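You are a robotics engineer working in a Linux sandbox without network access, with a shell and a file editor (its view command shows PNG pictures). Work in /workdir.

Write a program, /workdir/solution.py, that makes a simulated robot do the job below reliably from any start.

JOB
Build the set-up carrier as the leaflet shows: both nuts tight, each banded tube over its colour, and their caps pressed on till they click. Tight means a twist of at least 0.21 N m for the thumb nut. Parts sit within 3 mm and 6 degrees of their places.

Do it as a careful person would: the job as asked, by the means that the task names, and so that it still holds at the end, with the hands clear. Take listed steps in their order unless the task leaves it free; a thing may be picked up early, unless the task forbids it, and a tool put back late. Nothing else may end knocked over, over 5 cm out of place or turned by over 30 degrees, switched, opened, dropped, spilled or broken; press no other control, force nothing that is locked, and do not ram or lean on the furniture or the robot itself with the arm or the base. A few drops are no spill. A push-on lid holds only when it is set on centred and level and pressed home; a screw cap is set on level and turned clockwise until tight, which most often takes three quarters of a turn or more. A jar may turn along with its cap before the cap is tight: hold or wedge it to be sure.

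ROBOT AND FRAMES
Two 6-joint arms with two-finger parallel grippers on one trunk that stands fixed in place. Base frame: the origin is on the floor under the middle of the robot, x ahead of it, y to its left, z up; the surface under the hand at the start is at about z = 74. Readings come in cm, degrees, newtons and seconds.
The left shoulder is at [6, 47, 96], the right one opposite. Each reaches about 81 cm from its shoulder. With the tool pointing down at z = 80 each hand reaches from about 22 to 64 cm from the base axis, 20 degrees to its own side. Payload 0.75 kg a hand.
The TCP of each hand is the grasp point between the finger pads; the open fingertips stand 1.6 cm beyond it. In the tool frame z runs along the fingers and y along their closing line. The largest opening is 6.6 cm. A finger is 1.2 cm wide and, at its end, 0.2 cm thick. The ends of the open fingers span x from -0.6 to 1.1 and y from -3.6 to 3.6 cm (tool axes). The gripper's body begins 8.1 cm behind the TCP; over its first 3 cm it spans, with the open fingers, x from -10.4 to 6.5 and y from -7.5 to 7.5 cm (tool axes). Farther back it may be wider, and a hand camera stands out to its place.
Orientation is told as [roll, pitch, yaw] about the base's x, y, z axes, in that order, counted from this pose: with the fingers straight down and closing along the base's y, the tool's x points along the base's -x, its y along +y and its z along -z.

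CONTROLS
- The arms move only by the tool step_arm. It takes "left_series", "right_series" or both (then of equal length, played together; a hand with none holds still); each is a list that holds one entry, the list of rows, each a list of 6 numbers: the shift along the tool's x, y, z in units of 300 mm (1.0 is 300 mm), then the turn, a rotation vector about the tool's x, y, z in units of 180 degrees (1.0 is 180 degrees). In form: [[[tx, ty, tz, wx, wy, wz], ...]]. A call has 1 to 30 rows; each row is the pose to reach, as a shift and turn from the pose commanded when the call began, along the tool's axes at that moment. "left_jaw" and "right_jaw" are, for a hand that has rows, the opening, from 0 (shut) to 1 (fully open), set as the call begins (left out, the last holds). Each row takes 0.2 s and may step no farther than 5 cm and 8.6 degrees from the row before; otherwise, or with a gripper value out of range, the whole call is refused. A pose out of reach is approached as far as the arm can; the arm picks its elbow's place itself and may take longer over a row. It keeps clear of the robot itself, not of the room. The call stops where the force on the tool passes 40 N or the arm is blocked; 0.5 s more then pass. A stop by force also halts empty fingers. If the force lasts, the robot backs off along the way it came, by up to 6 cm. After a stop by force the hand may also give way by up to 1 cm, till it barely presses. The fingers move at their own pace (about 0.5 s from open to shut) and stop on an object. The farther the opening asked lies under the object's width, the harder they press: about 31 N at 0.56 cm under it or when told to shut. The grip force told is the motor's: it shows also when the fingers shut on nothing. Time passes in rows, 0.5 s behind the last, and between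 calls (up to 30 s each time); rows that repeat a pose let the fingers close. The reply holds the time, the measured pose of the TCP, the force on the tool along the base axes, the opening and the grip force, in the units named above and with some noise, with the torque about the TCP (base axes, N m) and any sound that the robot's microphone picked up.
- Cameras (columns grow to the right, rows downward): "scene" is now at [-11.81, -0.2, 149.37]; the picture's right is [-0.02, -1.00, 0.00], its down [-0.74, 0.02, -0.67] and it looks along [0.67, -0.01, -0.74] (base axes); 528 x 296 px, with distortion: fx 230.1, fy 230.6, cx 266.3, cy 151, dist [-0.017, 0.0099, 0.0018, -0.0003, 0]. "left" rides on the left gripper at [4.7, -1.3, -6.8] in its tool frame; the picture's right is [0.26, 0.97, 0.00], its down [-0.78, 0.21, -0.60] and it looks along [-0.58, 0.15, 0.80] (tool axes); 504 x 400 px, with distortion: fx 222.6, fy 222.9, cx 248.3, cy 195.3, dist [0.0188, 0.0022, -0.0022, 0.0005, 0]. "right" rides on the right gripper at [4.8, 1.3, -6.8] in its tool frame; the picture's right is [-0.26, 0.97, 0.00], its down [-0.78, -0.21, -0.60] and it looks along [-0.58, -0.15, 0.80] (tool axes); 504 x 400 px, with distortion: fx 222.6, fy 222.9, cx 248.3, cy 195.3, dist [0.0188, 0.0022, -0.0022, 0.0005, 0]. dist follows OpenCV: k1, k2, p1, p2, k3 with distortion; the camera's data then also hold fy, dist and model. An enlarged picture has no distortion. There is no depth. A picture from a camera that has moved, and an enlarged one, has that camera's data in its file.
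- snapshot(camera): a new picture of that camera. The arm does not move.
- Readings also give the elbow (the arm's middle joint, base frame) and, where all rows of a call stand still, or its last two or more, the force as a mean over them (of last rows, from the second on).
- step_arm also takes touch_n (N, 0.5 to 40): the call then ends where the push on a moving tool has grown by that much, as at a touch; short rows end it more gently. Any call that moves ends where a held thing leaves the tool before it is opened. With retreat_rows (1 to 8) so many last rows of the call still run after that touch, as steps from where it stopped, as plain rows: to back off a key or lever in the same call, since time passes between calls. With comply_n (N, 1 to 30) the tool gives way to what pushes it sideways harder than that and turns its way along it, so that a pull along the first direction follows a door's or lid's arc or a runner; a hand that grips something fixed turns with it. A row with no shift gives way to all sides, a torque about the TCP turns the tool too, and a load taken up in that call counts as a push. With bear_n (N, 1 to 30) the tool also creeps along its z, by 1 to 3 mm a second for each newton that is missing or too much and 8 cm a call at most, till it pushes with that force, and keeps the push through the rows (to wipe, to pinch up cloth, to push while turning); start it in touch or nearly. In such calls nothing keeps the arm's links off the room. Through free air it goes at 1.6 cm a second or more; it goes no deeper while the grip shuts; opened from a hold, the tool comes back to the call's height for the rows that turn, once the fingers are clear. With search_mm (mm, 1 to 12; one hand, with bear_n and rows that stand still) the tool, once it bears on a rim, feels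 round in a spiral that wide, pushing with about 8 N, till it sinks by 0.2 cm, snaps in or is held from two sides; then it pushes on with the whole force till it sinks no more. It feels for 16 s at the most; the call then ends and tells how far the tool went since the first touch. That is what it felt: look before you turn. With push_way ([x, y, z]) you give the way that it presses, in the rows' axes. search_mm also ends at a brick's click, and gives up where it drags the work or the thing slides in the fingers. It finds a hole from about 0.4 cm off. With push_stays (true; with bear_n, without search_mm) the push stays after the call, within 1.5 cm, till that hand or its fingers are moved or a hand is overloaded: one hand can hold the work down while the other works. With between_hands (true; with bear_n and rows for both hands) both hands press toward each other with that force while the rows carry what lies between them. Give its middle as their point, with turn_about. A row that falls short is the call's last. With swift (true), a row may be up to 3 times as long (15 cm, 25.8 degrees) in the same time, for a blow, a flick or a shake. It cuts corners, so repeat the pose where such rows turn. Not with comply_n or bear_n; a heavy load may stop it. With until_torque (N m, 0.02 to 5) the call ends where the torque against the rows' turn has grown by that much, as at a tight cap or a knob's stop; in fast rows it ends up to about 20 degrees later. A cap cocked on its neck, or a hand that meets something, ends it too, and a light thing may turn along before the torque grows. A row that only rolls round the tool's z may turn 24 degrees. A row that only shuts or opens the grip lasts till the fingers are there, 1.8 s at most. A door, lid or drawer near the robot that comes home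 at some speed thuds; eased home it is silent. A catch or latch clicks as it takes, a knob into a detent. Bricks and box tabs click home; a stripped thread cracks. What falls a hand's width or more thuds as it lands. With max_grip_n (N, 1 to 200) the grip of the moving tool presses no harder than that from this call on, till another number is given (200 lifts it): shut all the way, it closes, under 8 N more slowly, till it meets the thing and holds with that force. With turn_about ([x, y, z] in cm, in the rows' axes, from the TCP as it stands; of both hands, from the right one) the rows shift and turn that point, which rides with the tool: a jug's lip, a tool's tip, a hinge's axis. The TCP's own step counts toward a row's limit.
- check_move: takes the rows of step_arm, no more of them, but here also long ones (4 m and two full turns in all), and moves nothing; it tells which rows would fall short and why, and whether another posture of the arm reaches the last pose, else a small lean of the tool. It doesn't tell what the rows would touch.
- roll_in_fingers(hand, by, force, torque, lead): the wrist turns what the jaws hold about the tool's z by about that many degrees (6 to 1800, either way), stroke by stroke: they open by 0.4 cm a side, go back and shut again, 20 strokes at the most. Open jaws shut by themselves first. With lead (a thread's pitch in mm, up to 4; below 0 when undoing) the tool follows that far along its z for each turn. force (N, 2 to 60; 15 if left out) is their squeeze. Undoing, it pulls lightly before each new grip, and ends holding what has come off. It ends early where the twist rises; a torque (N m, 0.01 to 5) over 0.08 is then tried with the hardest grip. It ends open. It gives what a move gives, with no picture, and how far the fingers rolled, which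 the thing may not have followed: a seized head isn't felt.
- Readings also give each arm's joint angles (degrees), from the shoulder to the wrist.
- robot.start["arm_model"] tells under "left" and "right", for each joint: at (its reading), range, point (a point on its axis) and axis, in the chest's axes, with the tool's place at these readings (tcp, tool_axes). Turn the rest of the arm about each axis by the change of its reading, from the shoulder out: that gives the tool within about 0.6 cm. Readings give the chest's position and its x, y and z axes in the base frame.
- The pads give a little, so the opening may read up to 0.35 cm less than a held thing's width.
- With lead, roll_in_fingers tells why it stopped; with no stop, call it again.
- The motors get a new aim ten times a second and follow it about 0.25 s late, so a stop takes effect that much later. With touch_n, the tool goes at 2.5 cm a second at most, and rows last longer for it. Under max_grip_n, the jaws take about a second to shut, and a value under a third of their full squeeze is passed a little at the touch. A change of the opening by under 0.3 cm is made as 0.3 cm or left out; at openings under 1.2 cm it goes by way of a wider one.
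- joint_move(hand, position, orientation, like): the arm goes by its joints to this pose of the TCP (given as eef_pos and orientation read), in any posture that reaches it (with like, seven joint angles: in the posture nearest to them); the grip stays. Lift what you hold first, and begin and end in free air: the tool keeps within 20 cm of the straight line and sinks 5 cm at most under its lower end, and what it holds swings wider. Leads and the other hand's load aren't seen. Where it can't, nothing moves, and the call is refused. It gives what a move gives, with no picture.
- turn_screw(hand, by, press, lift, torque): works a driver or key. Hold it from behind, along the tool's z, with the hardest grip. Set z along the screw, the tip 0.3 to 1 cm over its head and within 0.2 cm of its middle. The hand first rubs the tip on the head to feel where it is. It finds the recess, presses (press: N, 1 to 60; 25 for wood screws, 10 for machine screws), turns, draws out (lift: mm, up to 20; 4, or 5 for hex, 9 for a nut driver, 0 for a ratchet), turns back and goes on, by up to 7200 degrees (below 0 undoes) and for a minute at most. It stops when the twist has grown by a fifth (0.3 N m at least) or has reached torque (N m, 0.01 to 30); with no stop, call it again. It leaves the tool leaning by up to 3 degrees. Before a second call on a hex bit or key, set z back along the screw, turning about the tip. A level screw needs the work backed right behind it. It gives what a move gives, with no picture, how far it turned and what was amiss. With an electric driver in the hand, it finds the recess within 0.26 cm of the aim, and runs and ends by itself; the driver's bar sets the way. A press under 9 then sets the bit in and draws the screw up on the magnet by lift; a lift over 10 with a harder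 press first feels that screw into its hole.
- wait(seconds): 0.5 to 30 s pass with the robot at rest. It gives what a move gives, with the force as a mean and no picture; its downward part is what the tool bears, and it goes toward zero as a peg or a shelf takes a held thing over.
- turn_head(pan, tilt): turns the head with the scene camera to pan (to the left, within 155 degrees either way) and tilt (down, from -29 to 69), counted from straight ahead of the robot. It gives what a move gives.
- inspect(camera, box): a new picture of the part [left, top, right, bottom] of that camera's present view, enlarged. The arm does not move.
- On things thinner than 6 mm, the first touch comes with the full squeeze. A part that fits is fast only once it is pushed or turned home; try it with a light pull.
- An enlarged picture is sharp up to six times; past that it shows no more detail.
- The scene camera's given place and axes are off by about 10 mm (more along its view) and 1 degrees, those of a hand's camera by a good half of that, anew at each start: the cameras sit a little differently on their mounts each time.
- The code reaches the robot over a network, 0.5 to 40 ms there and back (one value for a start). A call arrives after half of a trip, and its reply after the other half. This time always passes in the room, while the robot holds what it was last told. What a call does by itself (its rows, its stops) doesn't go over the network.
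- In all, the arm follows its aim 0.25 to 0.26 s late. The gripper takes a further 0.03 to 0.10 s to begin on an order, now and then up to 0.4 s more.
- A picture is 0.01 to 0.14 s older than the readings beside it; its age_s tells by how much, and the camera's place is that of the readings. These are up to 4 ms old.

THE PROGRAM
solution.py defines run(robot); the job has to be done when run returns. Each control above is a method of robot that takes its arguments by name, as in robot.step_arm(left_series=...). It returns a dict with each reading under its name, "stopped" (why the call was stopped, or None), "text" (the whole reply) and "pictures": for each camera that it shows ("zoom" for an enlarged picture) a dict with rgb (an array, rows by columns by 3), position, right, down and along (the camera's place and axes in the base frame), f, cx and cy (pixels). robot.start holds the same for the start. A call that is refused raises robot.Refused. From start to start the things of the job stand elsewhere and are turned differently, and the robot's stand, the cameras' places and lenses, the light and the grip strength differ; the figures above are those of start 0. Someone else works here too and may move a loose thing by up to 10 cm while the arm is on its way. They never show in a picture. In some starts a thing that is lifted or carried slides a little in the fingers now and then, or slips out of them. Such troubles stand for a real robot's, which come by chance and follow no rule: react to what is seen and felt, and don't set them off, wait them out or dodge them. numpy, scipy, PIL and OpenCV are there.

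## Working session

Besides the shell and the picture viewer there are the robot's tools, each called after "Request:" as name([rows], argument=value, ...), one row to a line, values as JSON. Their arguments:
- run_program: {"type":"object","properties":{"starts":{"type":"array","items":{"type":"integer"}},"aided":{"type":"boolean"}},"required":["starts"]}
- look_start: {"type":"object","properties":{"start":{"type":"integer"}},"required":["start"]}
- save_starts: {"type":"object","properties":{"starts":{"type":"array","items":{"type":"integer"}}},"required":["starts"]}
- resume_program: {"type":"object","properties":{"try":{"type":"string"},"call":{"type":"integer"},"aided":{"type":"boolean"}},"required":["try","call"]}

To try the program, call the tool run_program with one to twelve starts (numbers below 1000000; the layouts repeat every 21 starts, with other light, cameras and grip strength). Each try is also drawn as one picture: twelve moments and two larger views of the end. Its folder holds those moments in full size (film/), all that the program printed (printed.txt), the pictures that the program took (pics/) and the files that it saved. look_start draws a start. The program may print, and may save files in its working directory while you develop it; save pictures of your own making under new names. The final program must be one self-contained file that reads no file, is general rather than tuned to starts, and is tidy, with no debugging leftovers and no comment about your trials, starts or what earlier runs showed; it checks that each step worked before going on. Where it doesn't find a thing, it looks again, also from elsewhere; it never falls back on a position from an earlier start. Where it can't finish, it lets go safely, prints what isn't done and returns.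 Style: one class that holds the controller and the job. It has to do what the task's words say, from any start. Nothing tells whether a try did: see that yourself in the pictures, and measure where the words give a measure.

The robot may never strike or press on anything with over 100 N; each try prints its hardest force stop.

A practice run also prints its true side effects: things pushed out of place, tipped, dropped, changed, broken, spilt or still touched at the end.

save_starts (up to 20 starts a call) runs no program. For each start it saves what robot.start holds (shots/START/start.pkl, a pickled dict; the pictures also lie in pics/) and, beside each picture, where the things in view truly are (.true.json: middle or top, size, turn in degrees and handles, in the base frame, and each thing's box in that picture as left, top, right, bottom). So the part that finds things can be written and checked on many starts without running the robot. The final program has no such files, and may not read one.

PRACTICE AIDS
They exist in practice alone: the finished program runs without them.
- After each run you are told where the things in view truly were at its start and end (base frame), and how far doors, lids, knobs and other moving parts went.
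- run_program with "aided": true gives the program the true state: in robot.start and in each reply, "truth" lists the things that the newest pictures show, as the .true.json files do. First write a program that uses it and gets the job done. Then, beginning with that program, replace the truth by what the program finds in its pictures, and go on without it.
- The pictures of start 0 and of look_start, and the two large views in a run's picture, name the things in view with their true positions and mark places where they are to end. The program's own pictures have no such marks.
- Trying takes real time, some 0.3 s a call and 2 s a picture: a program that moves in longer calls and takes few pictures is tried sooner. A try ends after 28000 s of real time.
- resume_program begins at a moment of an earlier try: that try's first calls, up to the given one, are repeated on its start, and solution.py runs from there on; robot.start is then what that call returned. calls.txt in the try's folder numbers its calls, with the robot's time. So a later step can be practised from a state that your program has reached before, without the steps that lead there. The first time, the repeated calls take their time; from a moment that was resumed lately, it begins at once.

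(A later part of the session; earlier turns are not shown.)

View /workdir/v/m.png

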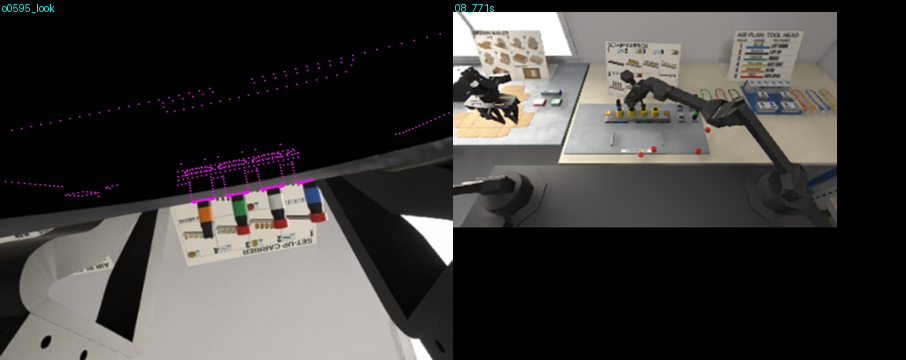

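```bash
cd /workdir && wc -l src/*.py && cat src/a_head.py
```

```text
   442 src/a_head.py
   471 src/b_core.py
   204 src/c_parts.py
   269 src/d_grasp.py
   230 src/e_job.py
     9 src/x1.py
    22 src/x2.py
    15 src/x3.py
    14 src/x4.py
    17 src/x5.py
    17 src/x6.py
    20 src/x7.py
    13 src/x8.py
    12 src/x9.py
   104 src/z_dev.py
  1859 total
"""Builds the set-up carrier: cups, keeper plate, thumb nuts, tubes, caps.

Lengths are in cm and poses are 4 x 4 matrices. The working frame lies on the kit
board under the middle of the carrier, and goes along if that slides: x away from the
robot, y to the left, z up.
Every picture is matched to the kit's edges, which keeps each arm's calibration up
to date, and every part is measured where it lies, in the fingers and in its place.
"""
from functools import partial
from types import SimpleNamespace as Bag

import cv2
import numpy as np
from scipy.optimize import linear_sum_assignment
from scipy.spatial import ConvexHull
from scipy.spatial.transform import Rotation

DEG = np.pi / 180
X, Y, Z = np.eye(3)
DOWN = np.diag([-1.0, 1.0, -1.0])
JOINTS = [0, 1, 3, 4, 5, 6]
STIFFNESS = np.array([200, 240, 210, 100, 110, 25]) * 100.0
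UPPER_ARM, FOREARM, HAND, ELBOW_KINK = 30.59, 30.0, 20.0, 11.31 * DEG

BOARD_HEIGHT, TABLE, BED = 74.9, -0.9, 1.8
PLATE_SEAT, NUT_SEAT, TUBE_SEAT, CAP_SEAT = 2.65, 3.25, 2.6, 12.6
NUT_PITCH, NUT_RUN = 0.125, 0.7
BOARD = (-21.5, 11.5, -35.0, 35.0)
PINS = (9.3, 3.1, -3.1, -9.3)
STUDS = (15.5, -15.5)
HOLDERS = ((-1.5, -23.5), (-1.5, -30.5), (6.5, -23.5), (6.5, -30.5))
PLATE_REST = (-13.5, 0.0, 1.4)
PLATE_SIZE, PLATE_PLAY = (-2.8, 2.8, -17.0, 17.0, 0.0, 0.6), 0.07

# Round parts: a stack of drums (radius, foot, top), further rings (radius, height, weight),
# the drum that stands for a taper and shows no edges, and the roughness of the outline.
SHAPES = {
    "cup": Bag(drums=((2.5, 0, 0.6), (2.0, 0.6, 5.3), (1.8, 5.3, 5.5)),
               rings=((1.3, 5.3, 1), (1.5, 5.5, 0.3), (1.8, 5.5, 0.3)), taper=2, rough=0.0),
    "nut": Bag(drums=((1.44, 0.3, 1.6),), rings=((0.43, 1.6, 1),), taper=None, rough=0.08),
    "cap": Bag(drums=((1.4, 0, 0.2), (1.33, 0.2, 1.28), (1.22, 1.28, 1.4)), rings=(), taper=None, rough=0.0),
    "tube": Bag(drums=((1.245, 0, 5.75), (1.255, 5.75, 8.25), (1.1, 8.25, 9.7), (0.95, 9.7, 11.0)),
                rings=((0.85, 11.0, 1),), taper=2, rough=0.0),
    "pin": Bag(drums=((0.7, 0, 0.5), (0.5, 0.5, 0.7)), rings=(), taper=None, rough=0.0),
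    "stud": Bag(drums=((1.2, 0, 0.85), (0.4, 0.85, 3.12)), rings=(), taper=None, rough=0.0),
}

# How parts are held: heights of the pads' middle on the part, its width, and the tilt from which it rights itself.
HOLDS = {
    "cup": Bag(levels=(3.8, 4.5), width=4.0, rock=12),
    "nut": Bag(levels=(1.0, 1.2, 1.4), width=2.9, rock=25),
    "cap": Bag(levels=(0.85, 1.05, 1.25), width=2.7, rock=25),
    "tube": Bag(levels=(7.2, 8.2), width=2.5, rock=0),
    "plate": Bag(width=5.6),
}
PAD, TIP = np.array([0.3, 0.0, 1.0]), np.array([0.85, 0.0, 1.46])
LEANS = (-75, -60, -45, -30, -20, -10, 0, 8, 16, 23, 29, 34, 39, 46, 54, 64, 75)

# Cross-sections of a finger in the tool frame: z, x from, x to, outwards from, outwards to.
FINGER = ((1.5, -0.13, 0.86, 0.0, 0.17), (-3.4, -1.9, 1.85, 0.48, 2.35),
          (-5.3, -2.7, 3.0, 0.65, 2.8), (-8.1, -2.7, 2.9, 0.65, 2.8))


def unit(v):
    return v / (np.linalg.norm(v, axis=-1, keepdims=True) + 1e-12)


def length(v):
    return float(np.linalg.norm(v))


def ramp(v, low, high):
    return np.clip((v - low) / (high - low), 0, 1)


def turn(w):
    return cv2.Rodrigues(np.asarray(w, float))[0]


def frame(place=(0, 0, 0), axes=np.eye(3)):
    pose = np.eye(4)
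    pose[:3, :3], pose[:3, 3] = axes, place
    return pose


def inverse(pose):
    return frame(-pose[:3, :3].T @ pose[:3, 3], pose[:3, :3].T)


def apply(pose, points):
    return np.asarray(points) @ pose[:3, :3].T + pose[:3, 3]


def shifted(pose, by):
    return frame(pose[:3, 3] + by, pose[:3, :3])


def nudged(pose, twist):
    return frame(pose[:3, 3] + twist[:3], turn(twist[3:]) @ pose[:3, :3])


def gap(to, start):
    """The shift and rotation vector that lead from one pose to another."""
    return np.r_[to[:3, 3] - start[:3, 3], Rotation.from_matrix(to[:3, :3] @ start[:3, :3].T).as_rotvec()]


def squared(axes):
    u, _, vt = np.linalg.svd(axes)
    return u @ vt


def tilt(pose):
    return float(np.arccos(np.clip(pose[2, 2], -1, 1))) / DEG


def upright(axis):
    """The smallest rotation that takes z to the given axis."""
    hinge = np.cross(Z, axis)
    return turn((unit(hinge) if length(hinge) > 1e-6 else X) * np.arctan2(length(hinge), axis[2]))


def leaning(yaw, lean):
    """Tool axes with the fingers leaning out along the yaw, both in degrees."""
    return turn(Z * yaw * DEG) @ turn(-Y * lean * DEG) @ DOWN


def firmness(axes, place, angle):
    """Information matrix of a pose, from its spreads (cm, degrees) along the given axes."""
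    both = np.kron(np.eye(2), axes)
    return both @ np.diag(np.r_[np.ones(3) * place, np.ones(3) * angle * DEG] ** -2.0) @ both.T


def height(kind):
    return SHAPES[kind].drums[-1][2]


def middle(part):
    return apply(part.pose, Z * (0.3 if part.kind == "plate" else height(part.kind) / 2))


# Edge samples are rows of: point (3), step to the next sample (3), weight, roughness.

def line(a, b, weight=1.0, step=0.4):
    a, b = np.array(a, float), np.array(b, float)
    n = max(2, int(length(b - a) / step))
    rows = np.zeros((n, 8))
    rows[:, :3], rows[:, 3:6], rows[:, 6] = a + np.outer((np.arange(n) + 0.5) / n, b - a), (b - a) / n, weight
    return rows


def ring(x, y, z, radius, rough=0.0, weight=1.0):
    n = int(16 + 16 * radius)
    a = np.arange(n) * 2 * np.pi / n
    c, s = radius * np.cos(a), radius * np.sin(a)
    rows = np.zeros((n, 8))
    rows[:, 0], rows[:, 1], rows[:, 2] = x + c, y + s, z
    rows[:, 3], rows[:, 4], rows[:, 6], rows[:, 7] = -s * 2 * np.pi / n, c * 2 * np.pi / n, weight, rough
    return rows


def oblong(x0, x1, y0, y1, z, eye=None):
    """A level outline. Seen from an eye, the rims over visible walls count less."""
    walls = [False] * 4 if eye is None else [eye[1] < y0, eye[0] > x1, eye[1] > y1, eye[0] < x0]
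    corners = [(x0, y0, z), (x1, y0, z), (x1, y1, z), (x0, y1, z), (x0, y0, z)]
    return np.vstack([line(corners[i], corners[i + 1], 0.2 if walls[i] else 1.0) for i in range(4)])


def moved(pose, rows):
    return np.c_[apply(pose, rows[:, :3]), rows[:, 3:6] @ pose[:3, :3].T, rows[:, 6:]]


def part_edges(kind, pose, eye):
    eye = apply(inverse(pose), eye)
    if kind == "plate":
        rows = [oblong(-2.78, 2.78, -16.98, 16.98, 0.6, eye)]
        rows += [ring(0, y, 0.6, 2.07) for y in PINS] + [ring(0, y, 0.6, 0.47) for y in STUDS]
        return moved(pose, np.vstack(rows))
    shape = SHAPES[kind]
    rows = [ring(0, 0, z, r, weight=weight) for r, z, weight in shape.rings]
    for i, (r, z0, z1) in enumerate(shape.drums):
        if i == shape.taper:
            continue
        if i == 0 or r > shape.drums[i - 1][0] + 0.05:
            rows.append(ring(0, 0, z0, r, shape.rough))
        rows.append(ring(0, 0, z1, r, shape.rough))
        if z1 - z0 > 0.3 and length(eye[:2]) > r:
            for side in (1, -1):
                a = np.arctan2(eye[1], eye[0]) + side * np.arccos(r / length(eye[:2]))
                foot = r * np.array([np.cos(a), np.sin(a), 0])
                rows.append(line(foot + z0 * Z, foot + z1 * Z, step=0.25))
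                rows[-1][:, 7] = shape.rough
    rows = np.vstack(rows)
    if kind == "tube":  # Its thin rim shows the inner edge on the near side and the outer edge on the far side.
        rows = rows[(rows[:, 2] < 11) | ((np.hypot(*rows[:, :2].T) < 0.9) == (rows[:, :2] @ unit(eye[:2]) > 0.1))]
    return moved(pose, rows)


def filling(kind):
    """Points that fill an upright part, from its centre."""
    radius = max(SHAPES[kind].drums, key=lambda drum: drum[2] - drum[1])[0]
    return np.vstack([ring(0, 0, z * height(kind), r * radius)[::k, :3]
                      for z in (-0.4, 0, 0.4) for r, k in ((0.9, 3), (0.5, 5))])


def finger_edges(opening):
    rows = []
    for side in (1, -1):
        near, far, back, outer, inner = (
            np.array([x, side * (opening / 2 + out), z]) for x, out, z in (
                (0.864, -0.01, 1.46), (-0.129, -0.01, 1.427), (0.864, 0.16, 1.46),
                (1.649, 1.939, -2.5), (-2.447, 0.638, -5.0)))
        rows += [line(near, far, step=0.08)[2:-2], line(back, outer, step=0.2)[1:], line(far, inner, step=0.3)[1:]]
    return np.vstack(rows)


# Solids are drums (radius, foot, top) or convex bodies (planes), each in a frame of its own.

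def block(x0, x1, y0, y1, z0, z1, pose=np.eye(4)):
    planes = np.c_[np.vstack([-np.eye(3), np.eye(3)]), [x0, y0, z0, -x1, -y1, -z1]]
    corners = apply(pose, [(x, y, z) for x in (x0, x1) for y in (y0, y1) for z in (z0, z1)])
    return Bag(into=inverse(pose), planes=planes, drum=None, low=corners.min(0), high=corners.max(0))


def part_solids(kind, pose):
    if kind == "plate":
        return [Bag(holes=True, **vars(block(*PLATE_SIZE, pose)))]
    solids = [block(-r, r, -r, r, z0, z1, pose) for r, z0, z1 in SHAPES[kind].drums]
    for solid in solids:
        solid.drum, solid.planes = -solid.planes[0, 3], solid.planes[[2, 5]]
    return solids


def finger_corners(opening, side):
    return np.array([[(x, side * (opening / 2 + out), z) for x in (x0, x1) for out in (u0, u1)]
                     for z, x0, x1, u0, u1 in FINGER])


def finger_solids(tool, opening):
    solids = []
    for side in (1, -1):
        corners = finger_corners(opening, side)
        for piece, margin in ((corners[:2], 0.1), (corners[1:], 0.2)):
            planes = np.unique(ConvexHull(piece.reshape(-1, 3)).equations.round(5), axis=0)
            solids.append(Bag(into=inverse(tool), planes=planes - [0, 0, 0, margin], drum=None))
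    return solids


def hand_balls(opening, sign):
    """Balls (x, y, z, radius) that cover the hand in the tool frame."""
    balls = [(5.3, -1.4 * sign, -7.5, 1.9), (0, 0, -13, 3.8), (0, 0, -17, 3.8), (0, 0, -20, 3.8)]
    balls += [(x, y, -9.4, 1.7) for x in (-1.8, 0, 1.8) for y in np.linspace(-6.4, 6.4, 8)]
    balls += [(x, y, z, 1.9) for x in (-7.5, -10.5) for y in (-1, 1) for z in (-11.3, -13.5)]
    for side in (1, -1):
        corners = finger_corners(opening, side)
        for i, n in enumerate((7, 2, 2)):
            for t in np.arange(n) / n:
                level = corners[i] * (1 - t) + corners[i + 1] * t
                balls += [(*p, 0.13 - 0.03 * p[2]) for p in np.vstack([level, (level[:2] + level[2:]) / 2])]
    return np.array(balls)


def pierced(solids, points, eye, beyond=False, inset=0.03):
    """Whether the lines from the points to the eye, or on beyond the points, cross a solid."""
    hit = np.zeros(len(points), bool)
    for solid in solids:
        p = apply(solid.into, points)
        d = apply(solid.into, eye) - p
        rate = d @ solid.planes[:, :3].T + 1e-12
        t = -(p @ solid.planes[:, :3].T + solid.planes[:, 3] + inset) / rate
        enter = np.maximum(np.where(rate < 0, t, -9).max(1), -9 if beyond else 0)
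        leave = np.minimum(np.where(rate > 0, t, 9).min(1), 1)
        if solid.drum:
            a, b = (d[:, :2] ** 2).sum(1) + 1e-12, (p[:, :2] * d[:, :2]).sum(1)
            root = np.sqrt(np.maximum(b * b - a * ((p[:, :2] ** 2).sum(1) - (solid.drum - inset) ** 2), 0))
            enter, leave = np.maximum(enter, (-b - root) / a), np.minimum(leave, (root - b) / a)
        if hasattr(solid, "holes"):
            ends = np.stack([p + d * enter[:, None], p + d * leave[:, None]])
            leave[(np.hypot(ends[..., :1], ends[..., 1:2] - PINS) < 2.04).all(0).any(1)] = -99
        hit |= enter < leave
    return hit


def distance(solids, points, most=6.0):
    least = np.full(points.shape[:-1], most)
    x, y, z = np.moveaxis(points, -1, 0).copy()
    for solid in solids:
        low, high = solid.low - most, solid.high + most
        near = (x > low[0]) & (x < high[0]) & (y > low[1]) & (y < high[1]) & (z < high[2])
        p = apply(solid.into, points[near])
        out = solid.planes[:, :3] @ p.T + solid.planes[:, 3:]
        if solid.drum:
            out = np.vstack([out, np.hypot(p[:, 0], p[:, 1]) - solid.drum])
        least[near] = np.minimum(least[near], np.linalg.norm(np.maximum(out, 0), axis=0) + np.minimum(out.max(0), 0))
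    return least


# Pictures.

def make_view(picture):
    rgb = cv2.GaussianBlur(picture["rgb"].astype(np.float32), (0, 0), 0.7)
    r, g, b = np.moveaxis(rgb, 2, 0)
    axes = squared(np.stack([picture[k] for k in ("right", "down", "along")], 1))
    return Bag(rgb=rgb, layers=np.dstack([(r + g + b) / 3, 1.5 * (r - g), 1.5 * (b - (r + g) / 2)]),
               pose=frame(picture["position"], axes), size=np.array(rgb.shape[1::-1]),
               focal=np.array([picture["f"], picture.get("fy", picture["f"])]),
               centre=np.array([picture["cx"], picture["cy"]]),
               dist=np.array(picture.get("dist", np.zeros(5)), float), fingers=[], tints={}, balance=np.ones(3))


def project(view, points):
    """Pixels of points, and whether they are in the picture."""
    c = (points - view.pose[:3, 3]) @ view.pose[:3, :3]
    depth = np.maximum(c[..., 2], 0.5)
    x, y = c[..., 0] / depth, c[..., 1] / depth
    k1, k2, p1, p2 = view.dist[:4]
    r = np.minimum(x * x + y * y, 4)
    g = 1 + k1 * r + k2 * r * r
    uv = np.stack([x * g + 2 * p1 * x * y + p2 * (r + 2 * x * x),
                   y * g + 2 * p2 * x * y + p1 * (r + 2 * y * y)], -1) * view.focal + view.centre
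    return uv, (c[..., 2] > 1.5) & (r < 4) & ((uv > 3) & (uv < view.size - 4)).all(-1)


def pixels(image, uv):
    u, v = np.moveaxis(np.rint(uv).astype(int), -1, 0)
    return image[np.clip(v, 0, image.shape[0] - 1), np.clip(u, 0, image.shape[1] - 1)]


def tint(view, kind):
    """How well each pixel has the colour of this kind of part, from 0 to 1."""
    if kind not in view.tints:
        r, g, b = np.moveaxis(view.rgb * view.balance, 2, 0)
        hue = (g - b) / np.maximum(r - b, 1)
        if kind == "cap":
            share = ramp((r - g) / (r + 20), 0.2, 0.34) * ramp(hue, 0.34, 0.22)
        elif kind == "tube":
            share = ramp(np.maximum(r, b) / np.median(g), 0.65, 0.4)
        else:
            share = ramp((r - b) / (r + 15), 0.3, 0.48) * ramp(hue, 0.35, 0.5)
        if kind == "nut":
            v, u = np.indices(r.shape)
            rays = np.dstack([(np.dstack([u, v]) - view.centre) / view.focal, np.ones(r.shape)]) @ view.pose[:3, :3].T
            x, y, _ = np.moveaxis(view.pose[:3, 3] - rays * view.pose[2, 3] / np.minimum(rays[..., 2:], -0.01), 2, 0)
            board = (x > BOARD[0] + 0.3) & (x < BOARD[1] - 0.3) & (np.abs(y) < BOARD[3] - 0.3)
            yellow = np.minimum(r - b, view.rgb[..., 0] - view.rgb[..., 2])
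            share = np.maximum(share, board * ramp(view.rgb[..., :2].min(2), 205, 230) * ramp(yellow, 14, 26))
        view.tints[kind] = share.astype(np.float32)
    return view.tints[kind]


def silhouette(view, kind, pose, grow=0.0):
    mask = np.zeros(view.size[::-1], np.uint8)
    for r, z0, z1 in SHAPES[kind].drums:
        points = apply(pose, np.vstack([ring(0, 0, z, r + grow)[:, :3] for z in (z0 - grow, z1 + grow)]))
        uv, inside = project(view, points)
        if inside.any():
            cv2.fillConvexPoly(mask, cv2.convexHull(np.rint(np.clip(uv, -3000, 3000)).astype(np.int32)), 1)
    return mask > 0


def match_edges(view, rows, span, pivot, layers=None):
    """Seeks an edge across each sample. Gives the Jacobian for a twist about the pivot,
    the offsets and their tolerance in pixels, the samples' weights and the edges' clearness."""
    uv, inside = project(view, rows[:, :3])
    rows, uv = rows[inside], uv[inside]
    if not len(rows):
        return np.zeros((0, 10))
    along = project(view, rows[:, :3] + 0.05 * rows[:, 3:6])[0] - uv
    weight = rows[:, 6] * np.minimum(np.linalg.norm(along, axis=1) * 4, 1.5)
    normal = unit(along)[:, ::-1] * [1, -1]
    pace = 0.5 if span < 7 else 1.0
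    t = np.arange(-span - 1, span + 1.01, pace)
    grid = (uv[:, None] + normal[:, None] * t[:, None]).astype(np.float32)
    profile = np.atleast_3d(cv2.remap(view.layers if layers is None else layers, grid, None, cv2.INTER_CUBIC,
                                      borderMode=cv2.BORDER_REPLICATE))
    slope = np.linalg.norm(profile[:, 2:] - profile[:, :-2], axis=2) / (2 * pace)
    before, here, after, t = slope[:, :-2], slope[:, 1:-1], slope[:, 2:], t[2:-2]
    peak = here * ((here >= before) & (here > after))
    best = np.arange(len(rows)), (np.sqrt(peak) * np.exp(-(t / span) ** 2)).argmax(1)
    offset = t[best[1]] + 0.5 * pace * np.clip(
        (before - after)[best] / np.minimum((before - 2 * here + after)[best], -1e-6), -1, 1)
    c = (rows[:, :3] - view.pose[:3, 3]) @ view.pose[:3, :3]
    scale = view.focal[0] / c[:, 2]
    pull = np.c_[normal, -(normal * c[:, :2]).sum(1) / c[:, 2]] * scale[:, None] @ view.pose[:3, :3].T
    return np.c_[pull, np.cross(rows[:, :3] - pivot, pull), offset, 0.3 * span + rows[:, 7] * scale,
                 weight, ramp(peak[best], 1.5, 5.5)]


def solve_edges(matches, prior, pull):
    """The robust twist that lays the samples on their edges, given a prior that pulls by a twist."""
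    jac, (offset, tolerance, weight, clear) = matches[:, :6], matches[:, 6:].T
    twist = np.zeros(6)
    for loose in (2.5, 1.5, 1, 1):
        miss = (offset - jac @ twist) / tolerance
        w = weight * clear / (1 + (miss / loose) ** 2) ** 2 / (1.5 * tolerance) ** 2
        info = jac.T @ (jac * w[:, None])
        twist = np.linalg.solve(info + prior, jac.T @ (w * offset) + prior @ pull)
    found = float((weight * clear * np.exp(-0.5 * miss ** 2)).sum())
    return Bag(twist=twist, info=info, found=found, sought=float(weight.sum()), share=found / (weight.sum() + 3))


# Arms.

def chain(arm, q):
    """The tool's pose and its Jacobian at these joint angles."""
    pose, axes, points = np.eye(4), np.zeros((6, 3)), np.zeros((6, 3))
    for i in range(6):
        axes[i], points[i] = pose[:3, :3] @ arm.axes[i], apply(pose, arm.points[i])
        r = turn(arm.axes[i] * (q[i] - arm.zero[i]))
        pose = pose @ frame(arm.points[i] - r @ arm.points[i], r)
    pose = pose @ arm.tool
    return pose, np.vstack([np.cross(axes, pose[:3, 3] - points).T, axes.T])


def lag(q, way=0.0):
    """How far joints that came this way rest beyond their command, by sag and friction."""
    reach = UPPER_ARM * np.sin(q[1] + ELBOW_KINK) + FOREARM * np.sin(q[1] + q[2])
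    sag, friction = [0, 0.0265 * reach, 0.012 * reach, 0, 0.25, 0], [0.22, 0.0155 * reach, 0.3, 0.08, 0.1, 0.15]
    return (np.array(sag) - np.array(friction) * way) * DEG


def polish(arm, pose, q):
    for _ in range(3):
        now, jac = chain(arm, q)
        jac[3:] *= HAND
        q = q + np.linalg.solve(jac.T @ jac + 0.05 * np.eye(6), jac.T @ (gap(pose, now) * np.repeat([1, HAND], 3)))
    return q


def angles(arm, pose):
    """Joint angles that bring the tool to a pose of the base frame, or as near as the arm reaches."""
    wrist = pose[:3, 3] - HAND * pose[:3, 2] - arm.points[1]
    d = np.clip(length(wrist), 10, UPPER_ARM + FOREARM - 0.06)
    pose = shifted(pose, unit(wrist) * (d - length(wrist)))
    rise = np.arcsin(unit(wrist)[2]) + np.arccos((UPPER_ARM ** 2 + d * d - FOREARM ** 2) / (2 * UPPER_ARM * d))
    bend = np.arccos((d * d - UPPER_ARM ** 2 - FOREARM ** 2) / (2 * UPPER_ARM * FOREARM))
    heading = np.arctan2(wrist[1], wrist[0])
    forearm = turn(Z * heading) @ turn(Y * (np.pi / 2 - rise + bend))
    twist, pitch, roll = Rotation.from_matrix(forearm.T @ pose[:3, :3]).as_euler("ZYZ")
    q = np.array([heading, np.pi / 2 - rise - ELBOW_KINK, bend + ELBOW_KINK, twist, pitch, roll])
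    return polish(arm, pose, q * [-arm.sign, 1, 1, -arm.sign, 1, -arm.sign])
```

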